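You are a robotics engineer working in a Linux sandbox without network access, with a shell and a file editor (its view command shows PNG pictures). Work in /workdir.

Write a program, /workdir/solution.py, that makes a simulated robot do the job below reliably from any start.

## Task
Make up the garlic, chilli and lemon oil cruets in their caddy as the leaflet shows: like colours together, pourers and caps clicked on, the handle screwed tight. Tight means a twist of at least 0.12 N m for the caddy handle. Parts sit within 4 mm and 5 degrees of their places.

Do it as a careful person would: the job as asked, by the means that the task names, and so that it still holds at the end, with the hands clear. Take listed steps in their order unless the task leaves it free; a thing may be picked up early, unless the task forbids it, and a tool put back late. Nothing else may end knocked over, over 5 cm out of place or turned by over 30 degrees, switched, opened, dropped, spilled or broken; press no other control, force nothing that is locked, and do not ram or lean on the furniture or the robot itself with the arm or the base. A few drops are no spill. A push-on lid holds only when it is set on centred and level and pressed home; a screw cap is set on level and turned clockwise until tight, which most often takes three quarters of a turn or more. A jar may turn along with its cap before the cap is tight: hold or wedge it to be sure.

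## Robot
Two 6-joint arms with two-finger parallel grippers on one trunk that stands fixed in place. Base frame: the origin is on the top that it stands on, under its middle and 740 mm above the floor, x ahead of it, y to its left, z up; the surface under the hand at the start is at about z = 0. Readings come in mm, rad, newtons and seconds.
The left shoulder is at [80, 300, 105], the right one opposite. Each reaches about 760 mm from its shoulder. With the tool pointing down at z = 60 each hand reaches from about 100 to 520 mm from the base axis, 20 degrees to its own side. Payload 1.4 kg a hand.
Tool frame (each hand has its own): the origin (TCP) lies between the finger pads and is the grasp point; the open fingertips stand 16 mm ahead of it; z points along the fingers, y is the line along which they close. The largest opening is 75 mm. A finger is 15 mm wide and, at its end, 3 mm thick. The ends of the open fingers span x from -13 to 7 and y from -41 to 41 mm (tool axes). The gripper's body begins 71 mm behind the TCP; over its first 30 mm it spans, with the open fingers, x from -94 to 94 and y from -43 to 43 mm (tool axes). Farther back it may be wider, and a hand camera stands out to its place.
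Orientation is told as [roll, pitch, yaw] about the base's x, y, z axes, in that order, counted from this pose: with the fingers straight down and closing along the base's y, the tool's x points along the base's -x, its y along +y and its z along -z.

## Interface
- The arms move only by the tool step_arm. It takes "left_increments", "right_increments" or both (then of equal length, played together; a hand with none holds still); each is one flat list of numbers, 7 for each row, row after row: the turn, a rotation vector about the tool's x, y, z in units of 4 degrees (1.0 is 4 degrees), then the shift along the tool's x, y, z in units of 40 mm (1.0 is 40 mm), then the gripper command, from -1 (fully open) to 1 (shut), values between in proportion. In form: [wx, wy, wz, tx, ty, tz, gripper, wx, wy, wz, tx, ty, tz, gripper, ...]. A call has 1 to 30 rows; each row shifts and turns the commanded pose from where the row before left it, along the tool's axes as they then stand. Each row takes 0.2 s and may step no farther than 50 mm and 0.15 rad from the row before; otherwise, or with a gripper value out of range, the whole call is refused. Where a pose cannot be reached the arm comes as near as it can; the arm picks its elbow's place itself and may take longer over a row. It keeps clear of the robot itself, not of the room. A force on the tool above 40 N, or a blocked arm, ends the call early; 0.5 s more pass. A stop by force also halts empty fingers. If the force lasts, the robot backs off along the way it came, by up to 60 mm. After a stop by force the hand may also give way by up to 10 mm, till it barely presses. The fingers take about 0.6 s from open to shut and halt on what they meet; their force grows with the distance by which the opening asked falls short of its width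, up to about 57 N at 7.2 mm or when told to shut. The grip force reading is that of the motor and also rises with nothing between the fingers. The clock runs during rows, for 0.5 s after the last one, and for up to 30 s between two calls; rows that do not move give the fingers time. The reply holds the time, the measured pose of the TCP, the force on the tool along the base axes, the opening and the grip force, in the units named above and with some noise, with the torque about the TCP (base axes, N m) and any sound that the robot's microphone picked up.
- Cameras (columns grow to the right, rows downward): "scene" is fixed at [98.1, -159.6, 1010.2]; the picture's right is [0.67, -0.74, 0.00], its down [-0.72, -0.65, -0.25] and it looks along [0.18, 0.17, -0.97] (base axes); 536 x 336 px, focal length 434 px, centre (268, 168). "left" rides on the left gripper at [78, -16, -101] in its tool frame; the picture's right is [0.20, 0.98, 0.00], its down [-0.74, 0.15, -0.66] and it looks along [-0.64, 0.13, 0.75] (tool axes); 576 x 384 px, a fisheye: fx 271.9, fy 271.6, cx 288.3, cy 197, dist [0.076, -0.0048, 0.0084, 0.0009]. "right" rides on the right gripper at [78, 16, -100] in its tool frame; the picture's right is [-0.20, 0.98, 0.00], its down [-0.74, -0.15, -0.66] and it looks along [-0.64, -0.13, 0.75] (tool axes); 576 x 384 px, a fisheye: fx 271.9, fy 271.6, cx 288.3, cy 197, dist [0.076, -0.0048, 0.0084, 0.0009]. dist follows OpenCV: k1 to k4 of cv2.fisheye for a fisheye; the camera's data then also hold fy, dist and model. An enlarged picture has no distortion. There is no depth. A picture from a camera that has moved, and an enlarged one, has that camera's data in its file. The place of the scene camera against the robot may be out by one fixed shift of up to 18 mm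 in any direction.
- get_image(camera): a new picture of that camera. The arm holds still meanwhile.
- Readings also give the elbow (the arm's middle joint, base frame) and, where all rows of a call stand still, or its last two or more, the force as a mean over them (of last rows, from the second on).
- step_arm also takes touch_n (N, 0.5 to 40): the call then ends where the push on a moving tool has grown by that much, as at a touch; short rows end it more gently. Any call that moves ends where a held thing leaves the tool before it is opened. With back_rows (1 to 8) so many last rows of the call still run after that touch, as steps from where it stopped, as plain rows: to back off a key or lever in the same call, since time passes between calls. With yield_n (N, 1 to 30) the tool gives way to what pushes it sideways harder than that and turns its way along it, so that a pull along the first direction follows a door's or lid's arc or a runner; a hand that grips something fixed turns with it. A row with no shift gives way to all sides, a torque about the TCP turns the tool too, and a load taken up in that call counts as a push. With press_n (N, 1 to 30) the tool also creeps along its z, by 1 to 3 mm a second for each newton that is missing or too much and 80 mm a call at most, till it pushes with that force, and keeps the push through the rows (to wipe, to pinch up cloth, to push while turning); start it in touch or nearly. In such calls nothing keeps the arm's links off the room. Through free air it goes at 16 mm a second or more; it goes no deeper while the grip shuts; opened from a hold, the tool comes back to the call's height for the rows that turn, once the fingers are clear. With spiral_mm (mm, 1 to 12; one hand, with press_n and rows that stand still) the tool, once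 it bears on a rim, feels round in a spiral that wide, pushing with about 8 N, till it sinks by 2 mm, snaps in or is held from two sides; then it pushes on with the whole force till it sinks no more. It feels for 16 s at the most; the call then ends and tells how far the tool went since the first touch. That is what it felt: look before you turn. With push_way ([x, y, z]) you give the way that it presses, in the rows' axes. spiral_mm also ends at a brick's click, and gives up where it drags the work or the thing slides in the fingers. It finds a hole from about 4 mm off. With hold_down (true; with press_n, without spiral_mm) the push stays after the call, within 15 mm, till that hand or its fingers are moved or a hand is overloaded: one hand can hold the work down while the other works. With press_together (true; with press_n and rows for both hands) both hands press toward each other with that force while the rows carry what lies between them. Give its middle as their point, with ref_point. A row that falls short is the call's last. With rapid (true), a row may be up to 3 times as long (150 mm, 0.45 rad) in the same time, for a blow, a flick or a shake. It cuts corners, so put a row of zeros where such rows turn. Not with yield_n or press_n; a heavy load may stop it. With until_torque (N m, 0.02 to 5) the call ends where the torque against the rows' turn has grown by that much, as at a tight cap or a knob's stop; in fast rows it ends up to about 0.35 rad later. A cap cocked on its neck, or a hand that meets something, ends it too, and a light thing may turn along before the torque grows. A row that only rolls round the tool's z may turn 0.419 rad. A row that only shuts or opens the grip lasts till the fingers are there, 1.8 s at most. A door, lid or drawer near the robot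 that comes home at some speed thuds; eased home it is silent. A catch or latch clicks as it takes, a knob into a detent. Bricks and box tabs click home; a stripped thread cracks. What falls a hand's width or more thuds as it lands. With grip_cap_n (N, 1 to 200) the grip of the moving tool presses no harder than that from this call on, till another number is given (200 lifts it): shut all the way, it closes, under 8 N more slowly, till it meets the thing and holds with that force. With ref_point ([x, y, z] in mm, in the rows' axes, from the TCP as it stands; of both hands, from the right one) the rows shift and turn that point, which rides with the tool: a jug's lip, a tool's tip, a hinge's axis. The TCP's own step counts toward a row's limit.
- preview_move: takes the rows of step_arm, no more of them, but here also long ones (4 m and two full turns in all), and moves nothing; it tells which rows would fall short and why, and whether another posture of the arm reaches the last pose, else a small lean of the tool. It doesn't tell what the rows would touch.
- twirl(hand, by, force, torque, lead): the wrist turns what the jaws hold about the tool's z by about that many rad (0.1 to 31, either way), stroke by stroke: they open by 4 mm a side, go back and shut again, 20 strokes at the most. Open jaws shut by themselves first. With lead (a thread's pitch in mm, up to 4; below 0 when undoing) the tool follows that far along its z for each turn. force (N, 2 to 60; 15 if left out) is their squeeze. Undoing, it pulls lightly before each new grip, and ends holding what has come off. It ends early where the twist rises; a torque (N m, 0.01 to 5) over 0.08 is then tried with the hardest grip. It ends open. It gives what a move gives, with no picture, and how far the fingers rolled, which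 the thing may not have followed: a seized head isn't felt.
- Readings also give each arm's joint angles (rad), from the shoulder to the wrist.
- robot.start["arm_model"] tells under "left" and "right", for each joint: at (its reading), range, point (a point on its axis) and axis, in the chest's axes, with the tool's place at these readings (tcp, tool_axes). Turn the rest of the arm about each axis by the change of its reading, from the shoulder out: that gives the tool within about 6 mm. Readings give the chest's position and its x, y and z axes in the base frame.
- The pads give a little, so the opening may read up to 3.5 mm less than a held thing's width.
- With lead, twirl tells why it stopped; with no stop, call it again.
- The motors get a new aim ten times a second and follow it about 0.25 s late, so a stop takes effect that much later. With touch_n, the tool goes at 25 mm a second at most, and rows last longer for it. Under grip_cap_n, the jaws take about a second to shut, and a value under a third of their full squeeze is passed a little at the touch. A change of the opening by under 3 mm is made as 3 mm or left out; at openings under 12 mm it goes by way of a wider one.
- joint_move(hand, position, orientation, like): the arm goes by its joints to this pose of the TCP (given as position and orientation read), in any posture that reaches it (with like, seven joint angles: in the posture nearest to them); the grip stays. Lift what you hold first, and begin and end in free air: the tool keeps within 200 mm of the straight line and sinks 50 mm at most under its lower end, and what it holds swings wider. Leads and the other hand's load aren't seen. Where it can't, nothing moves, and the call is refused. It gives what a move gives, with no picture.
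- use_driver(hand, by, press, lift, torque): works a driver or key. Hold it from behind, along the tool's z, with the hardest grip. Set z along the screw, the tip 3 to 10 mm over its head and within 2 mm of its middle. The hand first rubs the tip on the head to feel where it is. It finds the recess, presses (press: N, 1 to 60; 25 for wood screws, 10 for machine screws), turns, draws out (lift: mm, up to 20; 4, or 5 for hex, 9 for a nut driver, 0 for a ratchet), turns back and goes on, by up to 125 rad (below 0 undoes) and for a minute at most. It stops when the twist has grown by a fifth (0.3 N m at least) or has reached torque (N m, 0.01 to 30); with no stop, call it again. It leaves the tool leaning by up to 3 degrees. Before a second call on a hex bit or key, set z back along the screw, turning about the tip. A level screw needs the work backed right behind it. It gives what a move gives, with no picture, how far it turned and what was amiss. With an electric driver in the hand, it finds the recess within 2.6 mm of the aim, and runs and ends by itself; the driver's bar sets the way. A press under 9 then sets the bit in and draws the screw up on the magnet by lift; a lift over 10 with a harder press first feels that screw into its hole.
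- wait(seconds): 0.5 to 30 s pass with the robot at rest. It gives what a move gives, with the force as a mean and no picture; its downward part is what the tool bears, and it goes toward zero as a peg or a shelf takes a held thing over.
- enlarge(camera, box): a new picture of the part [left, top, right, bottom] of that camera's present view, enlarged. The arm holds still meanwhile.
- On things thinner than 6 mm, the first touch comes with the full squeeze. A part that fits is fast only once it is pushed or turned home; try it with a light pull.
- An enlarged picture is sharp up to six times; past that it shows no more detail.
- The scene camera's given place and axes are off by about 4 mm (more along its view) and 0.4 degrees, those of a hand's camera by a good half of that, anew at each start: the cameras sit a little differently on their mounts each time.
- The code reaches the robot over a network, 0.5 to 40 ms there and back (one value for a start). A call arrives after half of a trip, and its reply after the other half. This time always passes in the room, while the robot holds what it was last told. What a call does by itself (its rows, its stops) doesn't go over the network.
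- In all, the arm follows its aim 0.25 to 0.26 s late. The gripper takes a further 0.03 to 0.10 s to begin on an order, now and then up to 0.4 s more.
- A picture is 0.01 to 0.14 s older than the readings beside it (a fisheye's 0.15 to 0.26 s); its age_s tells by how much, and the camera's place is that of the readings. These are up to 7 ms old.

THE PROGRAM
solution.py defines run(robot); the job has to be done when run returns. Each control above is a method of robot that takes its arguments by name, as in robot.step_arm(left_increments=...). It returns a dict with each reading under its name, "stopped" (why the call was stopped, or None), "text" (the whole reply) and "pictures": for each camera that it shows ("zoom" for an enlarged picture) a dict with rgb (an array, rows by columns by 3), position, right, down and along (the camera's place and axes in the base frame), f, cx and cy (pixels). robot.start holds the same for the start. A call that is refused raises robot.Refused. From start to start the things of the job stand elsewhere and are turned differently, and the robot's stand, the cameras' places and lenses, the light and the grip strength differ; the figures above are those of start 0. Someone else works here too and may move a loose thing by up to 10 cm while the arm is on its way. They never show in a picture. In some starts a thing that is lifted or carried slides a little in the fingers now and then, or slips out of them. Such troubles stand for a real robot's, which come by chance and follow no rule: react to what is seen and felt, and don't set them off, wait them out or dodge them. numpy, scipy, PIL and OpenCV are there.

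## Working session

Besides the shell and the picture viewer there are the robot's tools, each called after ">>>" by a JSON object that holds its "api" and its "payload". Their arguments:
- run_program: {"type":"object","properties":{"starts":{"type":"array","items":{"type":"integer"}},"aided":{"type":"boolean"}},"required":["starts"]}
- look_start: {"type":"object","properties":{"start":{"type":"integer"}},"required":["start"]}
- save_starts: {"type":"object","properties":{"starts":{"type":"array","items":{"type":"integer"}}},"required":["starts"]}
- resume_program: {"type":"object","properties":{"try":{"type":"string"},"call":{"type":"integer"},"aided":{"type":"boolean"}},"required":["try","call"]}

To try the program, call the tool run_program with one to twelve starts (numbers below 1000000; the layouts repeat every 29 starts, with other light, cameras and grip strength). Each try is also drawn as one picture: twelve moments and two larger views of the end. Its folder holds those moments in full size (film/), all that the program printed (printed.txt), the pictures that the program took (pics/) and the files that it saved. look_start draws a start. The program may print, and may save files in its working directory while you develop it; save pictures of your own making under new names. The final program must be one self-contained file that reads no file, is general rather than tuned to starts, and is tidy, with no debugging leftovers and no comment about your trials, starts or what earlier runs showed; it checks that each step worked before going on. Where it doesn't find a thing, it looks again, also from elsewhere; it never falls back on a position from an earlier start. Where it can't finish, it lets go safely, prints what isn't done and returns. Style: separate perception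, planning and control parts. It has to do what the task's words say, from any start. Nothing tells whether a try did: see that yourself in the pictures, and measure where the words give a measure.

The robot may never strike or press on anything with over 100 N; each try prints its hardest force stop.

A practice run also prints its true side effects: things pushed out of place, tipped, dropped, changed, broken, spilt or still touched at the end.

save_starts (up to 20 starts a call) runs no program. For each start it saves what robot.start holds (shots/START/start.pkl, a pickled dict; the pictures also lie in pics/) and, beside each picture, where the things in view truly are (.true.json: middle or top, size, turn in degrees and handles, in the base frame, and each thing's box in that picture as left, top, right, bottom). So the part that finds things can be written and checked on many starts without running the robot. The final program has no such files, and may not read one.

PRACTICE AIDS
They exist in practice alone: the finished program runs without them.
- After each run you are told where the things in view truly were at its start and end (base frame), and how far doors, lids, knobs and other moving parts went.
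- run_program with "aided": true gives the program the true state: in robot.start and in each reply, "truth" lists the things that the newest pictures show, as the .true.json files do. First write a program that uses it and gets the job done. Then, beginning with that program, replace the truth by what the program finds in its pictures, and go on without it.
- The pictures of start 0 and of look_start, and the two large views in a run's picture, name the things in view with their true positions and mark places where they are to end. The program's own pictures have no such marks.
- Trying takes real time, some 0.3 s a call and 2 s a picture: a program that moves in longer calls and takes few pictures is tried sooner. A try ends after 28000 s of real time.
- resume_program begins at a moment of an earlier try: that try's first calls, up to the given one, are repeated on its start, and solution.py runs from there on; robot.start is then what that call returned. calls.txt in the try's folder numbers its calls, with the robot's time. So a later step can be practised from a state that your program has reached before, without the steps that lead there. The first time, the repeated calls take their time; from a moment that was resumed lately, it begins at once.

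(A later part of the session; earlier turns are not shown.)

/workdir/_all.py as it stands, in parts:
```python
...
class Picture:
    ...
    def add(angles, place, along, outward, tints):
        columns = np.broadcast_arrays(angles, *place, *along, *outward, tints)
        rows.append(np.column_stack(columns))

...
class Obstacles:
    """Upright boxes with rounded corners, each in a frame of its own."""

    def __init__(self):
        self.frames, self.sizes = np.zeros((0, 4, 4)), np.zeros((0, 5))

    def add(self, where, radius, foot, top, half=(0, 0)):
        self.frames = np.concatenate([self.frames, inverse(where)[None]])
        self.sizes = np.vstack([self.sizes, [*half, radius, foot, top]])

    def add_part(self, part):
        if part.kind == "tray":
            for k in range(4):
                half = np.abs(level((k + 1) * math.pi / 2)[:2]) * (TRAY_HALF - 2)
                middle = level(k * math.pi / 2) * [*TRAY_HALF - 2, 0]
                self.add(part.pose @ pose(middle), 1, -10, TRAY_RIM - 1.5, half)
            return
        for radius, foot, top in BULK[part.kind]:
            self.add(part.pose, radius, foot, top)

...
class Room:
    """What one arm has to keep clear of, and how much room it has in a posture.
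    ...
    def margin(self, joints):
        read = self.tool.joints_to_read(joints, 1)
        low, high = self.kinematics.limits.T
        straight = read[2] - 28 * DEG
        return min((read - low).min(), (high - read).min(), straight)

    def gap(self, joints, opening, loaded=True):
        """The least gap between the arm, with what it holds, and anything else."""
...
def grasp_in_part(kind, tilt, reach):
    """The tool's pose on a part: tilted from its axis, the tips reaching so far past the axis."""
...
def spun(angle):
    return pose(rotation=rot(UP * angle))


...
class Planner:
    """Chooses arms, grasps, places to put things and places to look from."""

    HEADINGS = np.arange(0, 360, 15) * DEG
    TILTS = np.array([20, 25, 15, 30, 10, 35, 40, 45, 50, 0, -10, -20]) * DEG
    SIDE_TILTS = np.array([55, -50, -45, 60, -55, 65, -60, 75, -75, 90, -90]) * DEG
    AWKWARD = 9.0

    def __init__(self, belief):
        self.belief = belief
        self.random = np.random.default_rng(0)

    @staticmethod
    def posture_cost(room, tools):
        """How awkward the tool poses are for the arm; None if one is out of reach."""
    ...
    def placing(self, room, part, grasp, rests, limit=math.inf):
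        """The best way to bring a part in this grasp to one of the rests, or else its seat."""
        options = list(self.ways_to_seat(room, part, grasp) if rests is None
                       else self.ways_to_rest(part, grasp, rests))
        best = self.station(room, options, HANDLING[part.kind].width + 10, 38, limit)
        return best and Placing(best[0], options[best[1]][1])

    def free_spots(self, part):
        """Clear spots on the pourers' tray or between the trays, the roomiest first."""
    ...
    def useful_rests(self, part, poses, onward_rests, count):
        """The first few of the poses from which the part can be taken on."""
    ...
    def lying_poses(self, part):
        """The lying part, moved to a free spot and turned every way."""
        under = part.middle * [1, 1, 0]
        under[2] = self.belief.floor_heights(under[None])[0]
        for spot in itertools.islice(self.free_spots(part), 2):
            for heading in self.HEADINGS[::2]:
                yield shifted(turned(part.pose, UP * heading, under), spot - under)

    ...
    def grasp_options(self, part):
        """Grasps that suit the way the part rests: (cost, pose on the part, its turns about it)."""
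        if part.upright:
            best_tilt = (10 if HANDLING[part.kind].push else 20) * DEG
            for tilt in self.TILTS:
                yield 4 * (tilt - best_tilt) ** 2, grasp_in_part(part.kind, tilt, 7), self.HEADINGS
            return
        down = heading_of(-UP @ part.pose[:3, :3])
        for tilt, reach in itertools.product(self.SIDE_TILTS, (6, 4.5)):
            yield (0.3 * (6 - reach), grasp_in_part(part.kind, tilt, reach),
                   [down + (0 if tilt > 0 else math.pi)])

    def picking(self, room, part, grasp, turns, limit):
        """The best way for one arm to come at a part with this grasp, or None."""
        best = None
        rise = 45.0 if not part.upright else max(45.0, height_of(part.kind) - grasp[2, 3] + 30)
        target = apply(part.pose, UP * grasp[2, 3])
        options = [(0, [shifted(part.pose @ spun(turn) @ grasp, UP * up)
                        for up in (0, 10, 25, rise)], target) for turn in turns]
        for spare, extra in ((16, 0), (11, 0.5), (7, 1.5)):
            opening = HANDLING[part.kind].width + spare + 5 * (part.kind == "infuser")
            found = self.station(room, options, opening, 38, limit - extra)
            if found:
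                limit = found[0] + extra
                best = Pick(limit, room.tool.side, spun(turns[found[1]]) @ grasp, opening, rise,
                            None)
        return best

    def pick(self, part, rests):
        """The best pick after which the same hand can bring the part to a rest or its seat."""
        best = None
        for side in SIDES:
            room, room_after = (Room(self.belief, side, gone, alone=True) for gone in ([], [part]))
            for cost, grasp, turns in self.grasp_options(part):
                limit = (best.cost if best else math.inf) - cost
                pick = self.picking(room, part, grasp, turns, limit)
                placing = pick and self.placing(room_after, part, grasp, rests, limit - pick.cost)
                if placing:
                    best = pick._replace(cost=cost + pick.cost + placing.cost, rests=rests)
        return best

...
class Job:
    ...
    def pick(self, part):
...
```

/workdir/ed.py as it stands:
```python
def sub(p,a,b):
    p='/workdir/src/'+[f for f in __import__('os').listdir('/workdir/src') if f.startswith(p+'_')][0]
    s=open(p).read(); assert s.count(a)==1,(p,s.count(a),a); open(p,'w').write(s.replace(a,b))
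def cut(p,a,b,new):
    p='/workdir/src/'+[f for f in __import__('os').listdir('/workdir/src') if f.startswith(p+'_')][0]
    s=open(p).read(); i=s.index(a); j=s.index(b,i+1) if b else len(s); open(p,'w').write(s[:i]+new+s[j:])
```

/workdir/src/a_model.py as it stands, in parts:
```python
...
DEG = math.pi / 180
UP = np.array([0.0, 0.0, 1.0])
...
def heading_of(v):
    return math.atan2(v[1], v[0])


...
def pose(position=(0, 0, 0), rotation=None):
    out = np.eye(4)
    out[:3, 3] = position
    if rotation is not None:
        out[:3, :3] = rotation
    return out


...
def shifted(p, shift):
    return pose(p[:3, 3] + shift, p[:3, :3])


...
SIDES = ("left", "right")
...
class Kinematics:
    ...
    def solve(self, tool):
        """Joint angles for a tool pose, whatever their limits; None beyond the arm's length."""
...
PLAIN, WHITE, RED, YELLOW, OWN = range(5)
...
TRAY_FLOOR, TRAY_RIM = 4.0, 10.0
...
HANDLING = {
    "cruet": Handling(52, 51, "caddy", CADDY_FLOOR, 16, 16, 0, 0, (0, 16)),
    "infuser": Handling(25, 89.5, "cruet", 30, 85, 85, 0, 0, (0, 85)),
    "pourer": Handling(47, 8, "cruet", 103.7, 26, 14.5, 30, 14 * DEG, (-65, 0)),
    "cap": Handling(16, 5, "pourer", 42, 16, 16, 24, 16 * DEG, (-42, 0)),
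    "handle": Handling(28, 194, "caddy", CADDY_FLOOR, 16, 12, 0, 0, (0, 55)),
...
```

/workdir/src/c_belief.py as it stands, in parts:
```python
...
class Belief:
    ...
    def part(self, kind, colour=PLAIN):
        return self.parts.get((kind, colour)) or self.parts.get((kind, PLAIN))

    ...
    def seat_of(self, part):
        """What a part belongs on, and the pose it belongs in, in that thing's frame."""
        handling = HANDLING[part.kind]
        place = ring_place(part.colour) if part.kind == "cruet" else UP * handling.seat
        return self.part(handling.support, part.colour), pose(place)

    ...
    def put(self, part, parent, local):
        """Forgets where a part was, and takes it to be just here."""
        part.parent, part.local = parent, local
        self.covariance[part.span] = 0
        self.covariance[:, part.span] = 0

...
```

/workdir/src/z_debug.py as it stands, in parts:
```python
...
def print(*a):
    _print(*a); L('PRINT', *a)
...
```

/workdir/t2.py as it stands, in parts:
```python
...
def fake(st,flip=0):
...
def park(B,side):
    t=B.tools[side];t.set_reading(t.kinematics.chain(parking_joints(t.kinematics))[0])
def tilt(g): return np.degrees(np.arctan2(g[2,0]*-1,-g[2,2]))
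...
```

```bash
cd /workdir; cat > t7.py <<'E'
from t2 import *
for st in eval(sys.argv[1]):
    B=fake(st);PL=Planner(B)
    for s in SIDES:park(B,s)
    for p in B.parts.values():
        if p.kind in HANDLING and p.kind!='handle' and p.upright: B.put(p,*B.seat_of(p))
    p=B.part('cap',YELLOW);print(st,p.middle,'head',np.degrees(heading_of(p.pose[:3,2])).round(),'tray',B.tray.middle)
    room=Room(B,'right',alone=True);o=[]
    for cost,g,turns in list(PL.grasp_options(p))[::2]:
        T=p.pose@spun(turns[0])@g;r=[]
        for up in (0,45):
            q=room.kinematics.solve(shifted(T,UP*up));r.append('m%.0f g%.1f'%(np.degrees(room.margin(q)),room.gap(q,27,False)))
        o.append('%.0f: %s'%(tilt(g),' '.join(r)))
    print('   ',' | '.join(o))
E
python3 t7.py "[2,3,4,5,7,9,22,25]"
```

```text
2 [ 173. -227.   12.] head 168.0 tray [ 270. -155.    5.]
    55: m13 g-25.0 m15 g-25.0 | -50: m17 g-9.0 m19 g-9.0 | -45: m16 g-12.5 m15 g-12.5 | 60: m14 g-25.1 m15 g-25.1 | -55: m18 g-4.9 m21 g-4.9 | 65: m15 g-24.8 m15 g-24.8 | -60: m19 g-0.2 m23 g-0.2 | 75: m17 g-24.9 m15 g-24.9 | -75: m24 g2.5 m24 g16.8 | 90: m-1 g-22.3 m-1 g-22.3 | -90: m31 g4.0 m21 g33.3
3 [ 223. -180.   12.] head -144.0 tray [ 320. -105.    5.]
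    55: m-61 g-27.0 m-61 g-25.4 | -50: m12 g-17.9 m22 g-17.9 | -45: m8 g-20.5 m18 g-20.5 | 60: m-61 g-16.0 m-61 g-9.7 | -55: m16 g-14.2 m26 g-14.2 | 65: m-61 g-4.0 m-61 g6.1 | -60: m20 g-9.3 m30 g-9.3 | 75: m-61 g0.2 m-61 g32.3 | -75: m33 g0.8 m37 g11.4 | 90: m-62 g1.1 m-62 g33.3 | -90: m37 g1.1 m26 g33.3
4 [ 235. -206.   12.] head -35.0 tray [ 320. -105.    5.]
    55: m20 g-0.6 m10 g31.8 | -50: m-24 g-0.6 m-24 g30.6 | -45: m-28 g-0.8 m-28 g30.5 | 60: m23 g-0.8 m12 g31.9 | -55: m-19 g-0.4 m-19 g30.7 | 65: m25 g-1.0 m15 g32.0 | -60: m-15 g-0.4 m-15 g30.9 | 75: m30 g-0.3 m20 g32.3 | -75: m-1 g-0.3 m-1 g31.9 | 90: m36 g-0.5 m25 g33.3 | -90: m14 g-0.5 m14 g33.3
5 [ 222. -247.   12.] head -114.0 tray [ 320. -155.    5.]
    55: m16 g0.3 m24 g6.4 | -50: m20 g-0.7 m29 g27.3 | -45: m19 g-0.6 m28 g24.0 | 60: m17 g0.2 m25 g6.5 | -55: m21 g-0.8 m30 g30.7 | 65: m18 g-0.0 m24 g6.6 | -60: m23 g-0.7 m31 g30.9 | 75: m16 g-0.3 m16 g7.9 | -75: m29 g-0.3 m29 g29.4 | 90: m-1 g-0.4 m-1 g14.1 | -90: m36 g-0.4 m24 g33.3
7 [ 222. -279.   12.] head 113.0 tray [ 320. -205.    5.]
    55: m30 g0.2 m20 g31.8 | -50: m11 g-0.7 m11 g30.6 | -45: m3 g-0.6 m3 g30.5 | 60: m29 g0.1 m21 g31.9 | -55: m18 g-0.8 m17 g30.7 | 65: m28 g-0.0 m21 g32.0 | -60: m25 g-0.7 m19 g30.9 | 75: m28 g-0.3 m22 g32.3 | -75: m30 g-0.3 m23 g31.9 | 90: m28 g-0.5 m20 g33.3 | -90: m33 g-0.5 m22 g33.3
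9 [ 193. -184.    8.] head -175.0 tray [ 320. -105.    5.]
    55: m10 g-9.0 m18 g-9.0 | -50: m15 g1.2 m25 g30.6 | -45: m13 g1.1 m23 g29.4 | 60: m11 g-7.8 m19 g-7.8 | -55: m18 g1.3 m27 g30.7 | 65: m12 g-6.0 m12 g-6.0 | -60: m20 g1.5 m30 g30.9 | 75: m-0 g-0.5 m-0 g-0.5 | -75: m29 g2.5 m32 g31.9 | 90: m-16 g4.0 m-16 g13.7 | -90: m37 g1.0 m26 g33.3
22 [ 219. -520.   12.] head 165.0 tray [ 316.67 -418.53    5.  ]
    55: m1 g-0.3 m1 g31.8 | -50: m29 g-0.4 m37 g30.6 | -45: m26 g-0.6 m34 g30.5 | 60: m-1 g-0.1 m-1 g31.9 | -55: m33 g-0.3 m41 g30.7 | 65: m-3 g-0.0 m-3 g32.0 | -60: m36 g-0.2 m44 g30.9 | 75: m-8 g0.1 m-8 g32.3 | -75: m48 g0.1 m37 g31.9 | 90: m-16 g0.2 m-16 g33.3 | -90: m35 g0.2 m25 g33.3
25 [ 142. -241.    8.] head -16.0 tray [ 270. -155.    5.]
    55: m22 g-0.1 m11 g29.5 | -50: m-39 g-5.6 m-39 g-5.6 | -45: m-42 g-0.3 m-42 g3.6 | 60: m24 g-0.4 m12 g29.5 | -55: m-35 g-14.4 m-35 g-14.4 | 65: m26 g-0.7 m13 g29.5 | -60: m-31 g-22.7 m-31 g-19.5 | 75: m28 g-0.8 m16 g21.0 | -75: m-13 g-39.7 m-13 g-30.3 | 90: m24 g-0.1 m18 g-0.1 | -90: m15 g-40.6 m8 g-40.6
```

```bash
cd /workdir; python3 - <<'E'
from ed import *
sub('e','''                self.add(part.pose @ pose(middle), 1, -10, TRAY_RIM - 1.5, half)
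''','''                self.add(part.pose @ pose(middle), 1, -10, TRAY_RIM - self.BRUSH, half)
''')
sub('e','''    """Upright boxes with rounded corners, each in a frame of its own."""
''','''    """Upright boxes with rounded corners, each in a frame of its own.

    The tray's rim counts as lower than it is, since a fingertip may brush it.
    """

    BRUSH = 5.0
''')
cut('e','        down = heading_of(-UP @ part.pose[:3, :3])','    def picking(','''        down = heading_of(-UP @ part.pose[:3, :3])
        for tilt, depth in itertools.product(self.SIDE_TILTS, (6, 3.5)):
            reach = (depth - 5.6 * math.cos(tilt)) / abs(math.sin(tilt))
            yield (0.5 * (6 - depth), grasp_in_part(part.kind, tilt, reach),
                   [down + (0 if tilt > 0 else math.pi)])

''')
E
(OMP_NUM_THREADS=1 python3 t2.py "[2,3,4,5,7,9,0,1]" 0 c > /tmp/a.txt 2>&1 & OMP_NUM_THREADS=1 python3 t2.py "[14,21,22,23,25,24,13]" 0 c > /tmp/b.txt 2>&1; wait); cat /tmp/a.txt /tmp/b.txt | sort -n
```

```text
0 5s yca:r55/2>[290. -85.] l6 yca:l20/0
1 5s yca:r55/2>[290. -85.] l6 yca:l20/0
2 33s yellow cap NONE
3 30s yellow cap NONE
4 4s yca:r55/4>[290. -85.] l6 yca:l20/0
5 4s yca:r55/4>[200.  75.] l6 yca:l25/0
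7 5s yca:r55/4>[ 260. -145.] l6 yca:l20/0
9 6s yca:r-45/2>[260. -45.] l0 yca:l20/0
13 9s yca:r65/5>[170.  85.] l16 yca:l20/0
14 23s yellow cap NONE
21 4s yca:r55/3>[290. -85.] l6 yca:l20/0
22 6s yca:r-50/6>[ 250. -479.] l6 yca:r25/0
23 26s yellow cap NONE
24 7s yca:r-45/2>[ 290. -135.] l0 yca:l20/0
25 33s yca:r75/4>[ 243. -196.] l90 yca:r55/2>[270. -95.] l6 yca:l20/0
```

```bash
cd /workdir; cat >> t7.py <<'E'
    print('   spots',[s.round().tolist() for s in itertools.islice(PL.free_spots(p),5)])
    rests=PL.useful_rests(p,map(pose,itertools.islice(PL.free_spots(p),12)),None,4)
    turns=PL.useful_rests(p,PL.lying_poses(p),rests,8)
    print('   turns',[(round(r.cost,1),r.pose[:2,3].round().tolist(),round(np.degrees(heading_of(r.pose[:3,2])))) for r in turns])
E
python3 t7.py "[2,3,14,23]"
```

```text
2 [ 173. -227.   12.] head 168.0 tray [ 270. -155.    5.]
    55: m14 g-25.0 m15 g-25.0 | -50: m17 g-9.0 m18 g-9.0 | -45: m17 g-12.5 m14 g-12.5 | 60: m14 g-25.1 m14 g-25.1 | -55: m18 g-4.9 m21 g-4.9 | 65: m15 g-24.8 m14 g-24.8 | -60: m19 g-0.2 m23 g-0.2 | 75: m17 g-24.9 m15 g-24.9 | -75: m24 g3.7 m24 g16.8 | 90: m-1 g-22.3 m-1 g-22.3 | -90: m31 g4.0 m21 g33.3
   spots [[240.0, -185.0, 4.0], [240.0, -135.0, 4.0], [340.0, 45.0, 0.0], [340.0, 95.0, 0.0], [210.0, -95.0, 4.0]]
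   turns [(np.float64(0.1), [251.0, -187.0], 168), (np.float64(0.3), [250.0, -182.0], -162), (np.float64(0.1), [242.0, -174.0], -102), (np.float64(0.0), [237.0, -175.0], -72), (np.float64(0.6), [232.0, -178.0], -42), (np.float64(1.7), [229.0, -183.0], -12), (np.float64(3.0), [230.0, -188.0], 18), (np.float64(0.9), [233.0, -193.0], 48)]
3 [ 223. -180.   12.] head -144.0 tray [ 320. -105.    5.]
    55: m-61 g-27.0 m-61 g-24.1 | -50: m12 g-17.9 m22 g-17.9 | -45: m8 g-20.5 m18 g-20.5 | 60: m-61 g-16.0 m-61 g-8.4 | -55: m16 g-14.2 m26 g-14.2 | 65: m-61 g-4.0 m-61 g7.3 | -60: m21 g-9.3 m30 g-9.3 | 75: m-61 g1.9 m-61 g32.6 | -75: m33 g1.6 m36 g11.4 | 90: m-62 g1.5 m-62 g33.3 | -90: m37 g1.5 m26 g33.3
   spots [[290.0, -135.0, 4.0], [290.0, -85.0, 4.0], [170.0, 85.0, 0.0], [170.0, 135.0, 0.0], [190.0, 195.0, 0.0]]
   turns [(np.float64(0.2), [299.0, -129.0], -144), (np.float64(0.3), [294.0, -125.0], -114), (np.float64(0.0), [289.0, -124.0], -84), (np.float64(0.5), [284.0, -126.0], -54), (np.float64(1.9), [280.0, -131.0], -24), (np.float64(3.0), [281.0, -141.0], 36), (np.float64(0.3), [286.0, -145.0], 66), (np.float64(0.2), [291.0, -146.0], 96)]
14 [ 179. -194.   12.] head -115.0 tray [ 270. -155.    5.]
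    55: m6 g-34.4 m15 g-34.4 | -50: m12 g-33.9 m23 g-33.9 | -45: m10 g-33.9 m20 g-33.9 | 60: m8 g-32.0 m10 g-32.0 | -55: m15 g-33.6 m25 g-33.6 | 65: m0 g-28.8 m0 g-28.8 | -60: m18 g-32.6 m28 g-32.6 | 75: m-15 g-19.8 m-15 g-19.8 | -75: m27 g-23.6 m30 g-23.6 | 90: m-30 g-0.3 m-30 g-0.3 | -90: m36 g-2.6 m24 g-1.4
   spots [[240.0, -185.0, 4.0], [240.0, -135.0, 4.0], [210.0, -95.0, 4.0], [270.0, -95.0, 4.0], [170.0, 15.0, 0.0]]
   turns [(np.float64(0.3), [245.0, -175.0], -115), (np.float64(0.0), [239.0, -174.0], -85), (np.float64(0.6), [234.0, -176.0], -55), (np.float64(0.9), [230.0, -180.0], -25), (np.float64(2.5), [229.0, -186.0], 5), (np.float64(2.3), [231.0, -191.0], 35), (np.float64(0.7), [235.0, -195.0], 65), (np.float64(0.5), [241.0, -196.0], 95)]
23 [ 185. -243.   12.] head -120.0 tray [ 270. -155.    5.]
    55: m10 g-40.1 m13 g-40.1 | -50: m15 g-9.2 m23 g-9.2 | -45: m14 g-9.4 m19 g-9.3 | 60: m11 g-40.2 m13 g-40.2 | -55: m16 g-10.9 m25 g-10.9 | 65: m12 g-40.1 m13 g-40.1 | -60: m18 g-12.9 m26 g-12.9 | 75: m12 g-37.6 m12 g-37.6 | -75: m24 g-17.2 m26 g-17.2 | 90: m-13 g-25.4 m-13 g-25.4 | -90: m32 g-11.5 m22 g-9.7
   spots [[240.0, -185.0, 4.0], [240.0, -135.0, 4.0], [340.0, 45.0, 0.0], [340.0, 95.0, 0.0], [210.0, -95.0, 4.0]]
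   turns [(np.float64(0.1), [246.0, -175.0], -120), (np.float64(0.0), [240.0, -174.0], -90), (np.float64(0.6), [234.0, -175.0], -60), (np.float64(0.7), [230.0, -180.0], -30), (np.float64(2.3), [229.0, -185.0], 0), (np.float64(3.1), [230.0, -191.0], 30), (np.float64(0.4), [235.0, -195.0], 60), (np.float64(0.3), [240.0, -196.0], 90)]
```

```bash
cd /workdir; python3 - <<'E'
from ed import *
sub('e','''                placing = pick and self.placing(room_after, part, grasp, rests, limit - pick.cost)
''','''                placing = pick and self.placing(room_after, part, pick.grasp, rests,
                                                limit - pick.cost)
''')
sub('e','''    SIDE_TILTS = np.array([55, -50, -45, 60, -55, 65, -60, 75, -75, 90, -90]) * DEG
''','''    SIDE_TILTS = np.array([55, -50, -45, 60, -55, 65, -60, 75, -75, 90, -90,
                           105, -105, 120, -120, -135]) * DEG
''')
sub('e','reach = (depth - 5.6 * math.cos(tilt)) / abs(math.sin(tilt))','reach = (depth - 5.6 * abs(math.cos(tilt))) / abs(math.sin(tilt))')
E
(OMP_NUM_THREADS=1 python3 t2.py "[2,3,14,23,25]" 0 c > /tmp/a.txt 2>&1 ; OMP_NUM_THREADS=1 python3 t2.py "range(0,29,3)" 180 c >> /tmp/a.txt 2>&1 ) & OMP_NUM_THREADS=1 python3 t2.py "[k for k in range(29) if k%3]" 180 c > /tmp/b.txt 2>&1; wait; cat /tmp/a.txt /tmp/b.txt
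```

```text
2 46s yca:r-105/2>[ 237. -175.] l90 yca:r55/2>[ 240. -135.] l6 yca:l20/0
3 51s yca:r-105/2>[ 289. -124.] l90 yca:r55/2>[170.  85.] l6 yca:l20/0
14 39s yca:r-105/1>[ 239. -174.] l90 yca:r55/2>[270. -95.] l6 yca:l20/0
23 35s yca:r-105/1>[ 240. -174.] l90 yca:r55/2>[ 240. -135.] l6 yca:l20/0
25 37s yca:r75/4>[ 243. -196.] l90 yca:r55/2>[270. -95.] l6 yca:l20/0
0 6s yca:l-45/2>[290. -85.] l0 yca:l20/0
3 4s yca:l55/2>[290. -85.] l6 yca:l20/0
6 6s yca:r55/2>[290. -85.] l6 yca:l25/0
9 32s yca:r105/2>[ 296. -144.] l90 yca:r55/2>[290. -85.] l6 yca:l20/0
12 8s yca:r-45/2>[ 290. -133.] l0 yca:l25/0
15 5s yca:l-45/2>[210. 131.] l6 yca:l20/0
18 0s 
21 5s yca:r55/3>[290. -85.] l6 yca:l20/0
24 8s yca:r65/4>[170.  85.] l16 yca:l20/0
27 5s yca:r-45/2>[ 280. -148.] l0 yca:l20/0
1 6s yca:r55/2>[290. -85.] l6 yca:l20/0
2 6s yca:r55/3>[ 240. -135.] l6 yca:l20/0
4 6s yca:r55/2>[290. -85.] l6 yca:l20/0
5 7s yca:r55/5>[200.  75.] l6 yca:l25/0
7 5s yca:r55/4>[ 260. -145.] l6 yca:l20/0
8 7s yca:r55/2>[270. -95.] l6 yca:l20/0
10 8s yca:r55/2>[170.  25.] l6 yca:l20/0
11 9s yca:r55/2>[170.  85.] l6 yca:l20/0
13 9s yca:r-60/5>[290. -85.] l16 yca:l20/0
14 7s yca:l-45/3>[270. -95.] l6 yca:l20/0
16 8s yca:l-45/2>[270. -45.] l6 yca:l25/0
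17 8s yca:r55/2>[170.  80.] l6 yca:l20/0
19 6s yca:r-45/2>[290. -81.] l0 yca:l20/0
20 10s yca:l-45/2>[290. -87.] l0 yca:l30/1
22 6s yca:r65/7>[ 290. -449.] l16 yca:r25/0
23 5s yca:l-50/2>[340.  95.] l6 yca:l20/0
25 37s yca:r-105/4>[ 237. -174.] l90 yca:r55/2>[270. -95.] l6 yca:l20/0
26 7s yca:r55/2>[ 240. -185.] l6 yca:l20/0
28 7s yca:r55/2>[ 240. -235.] l6 yca:r20/0
```

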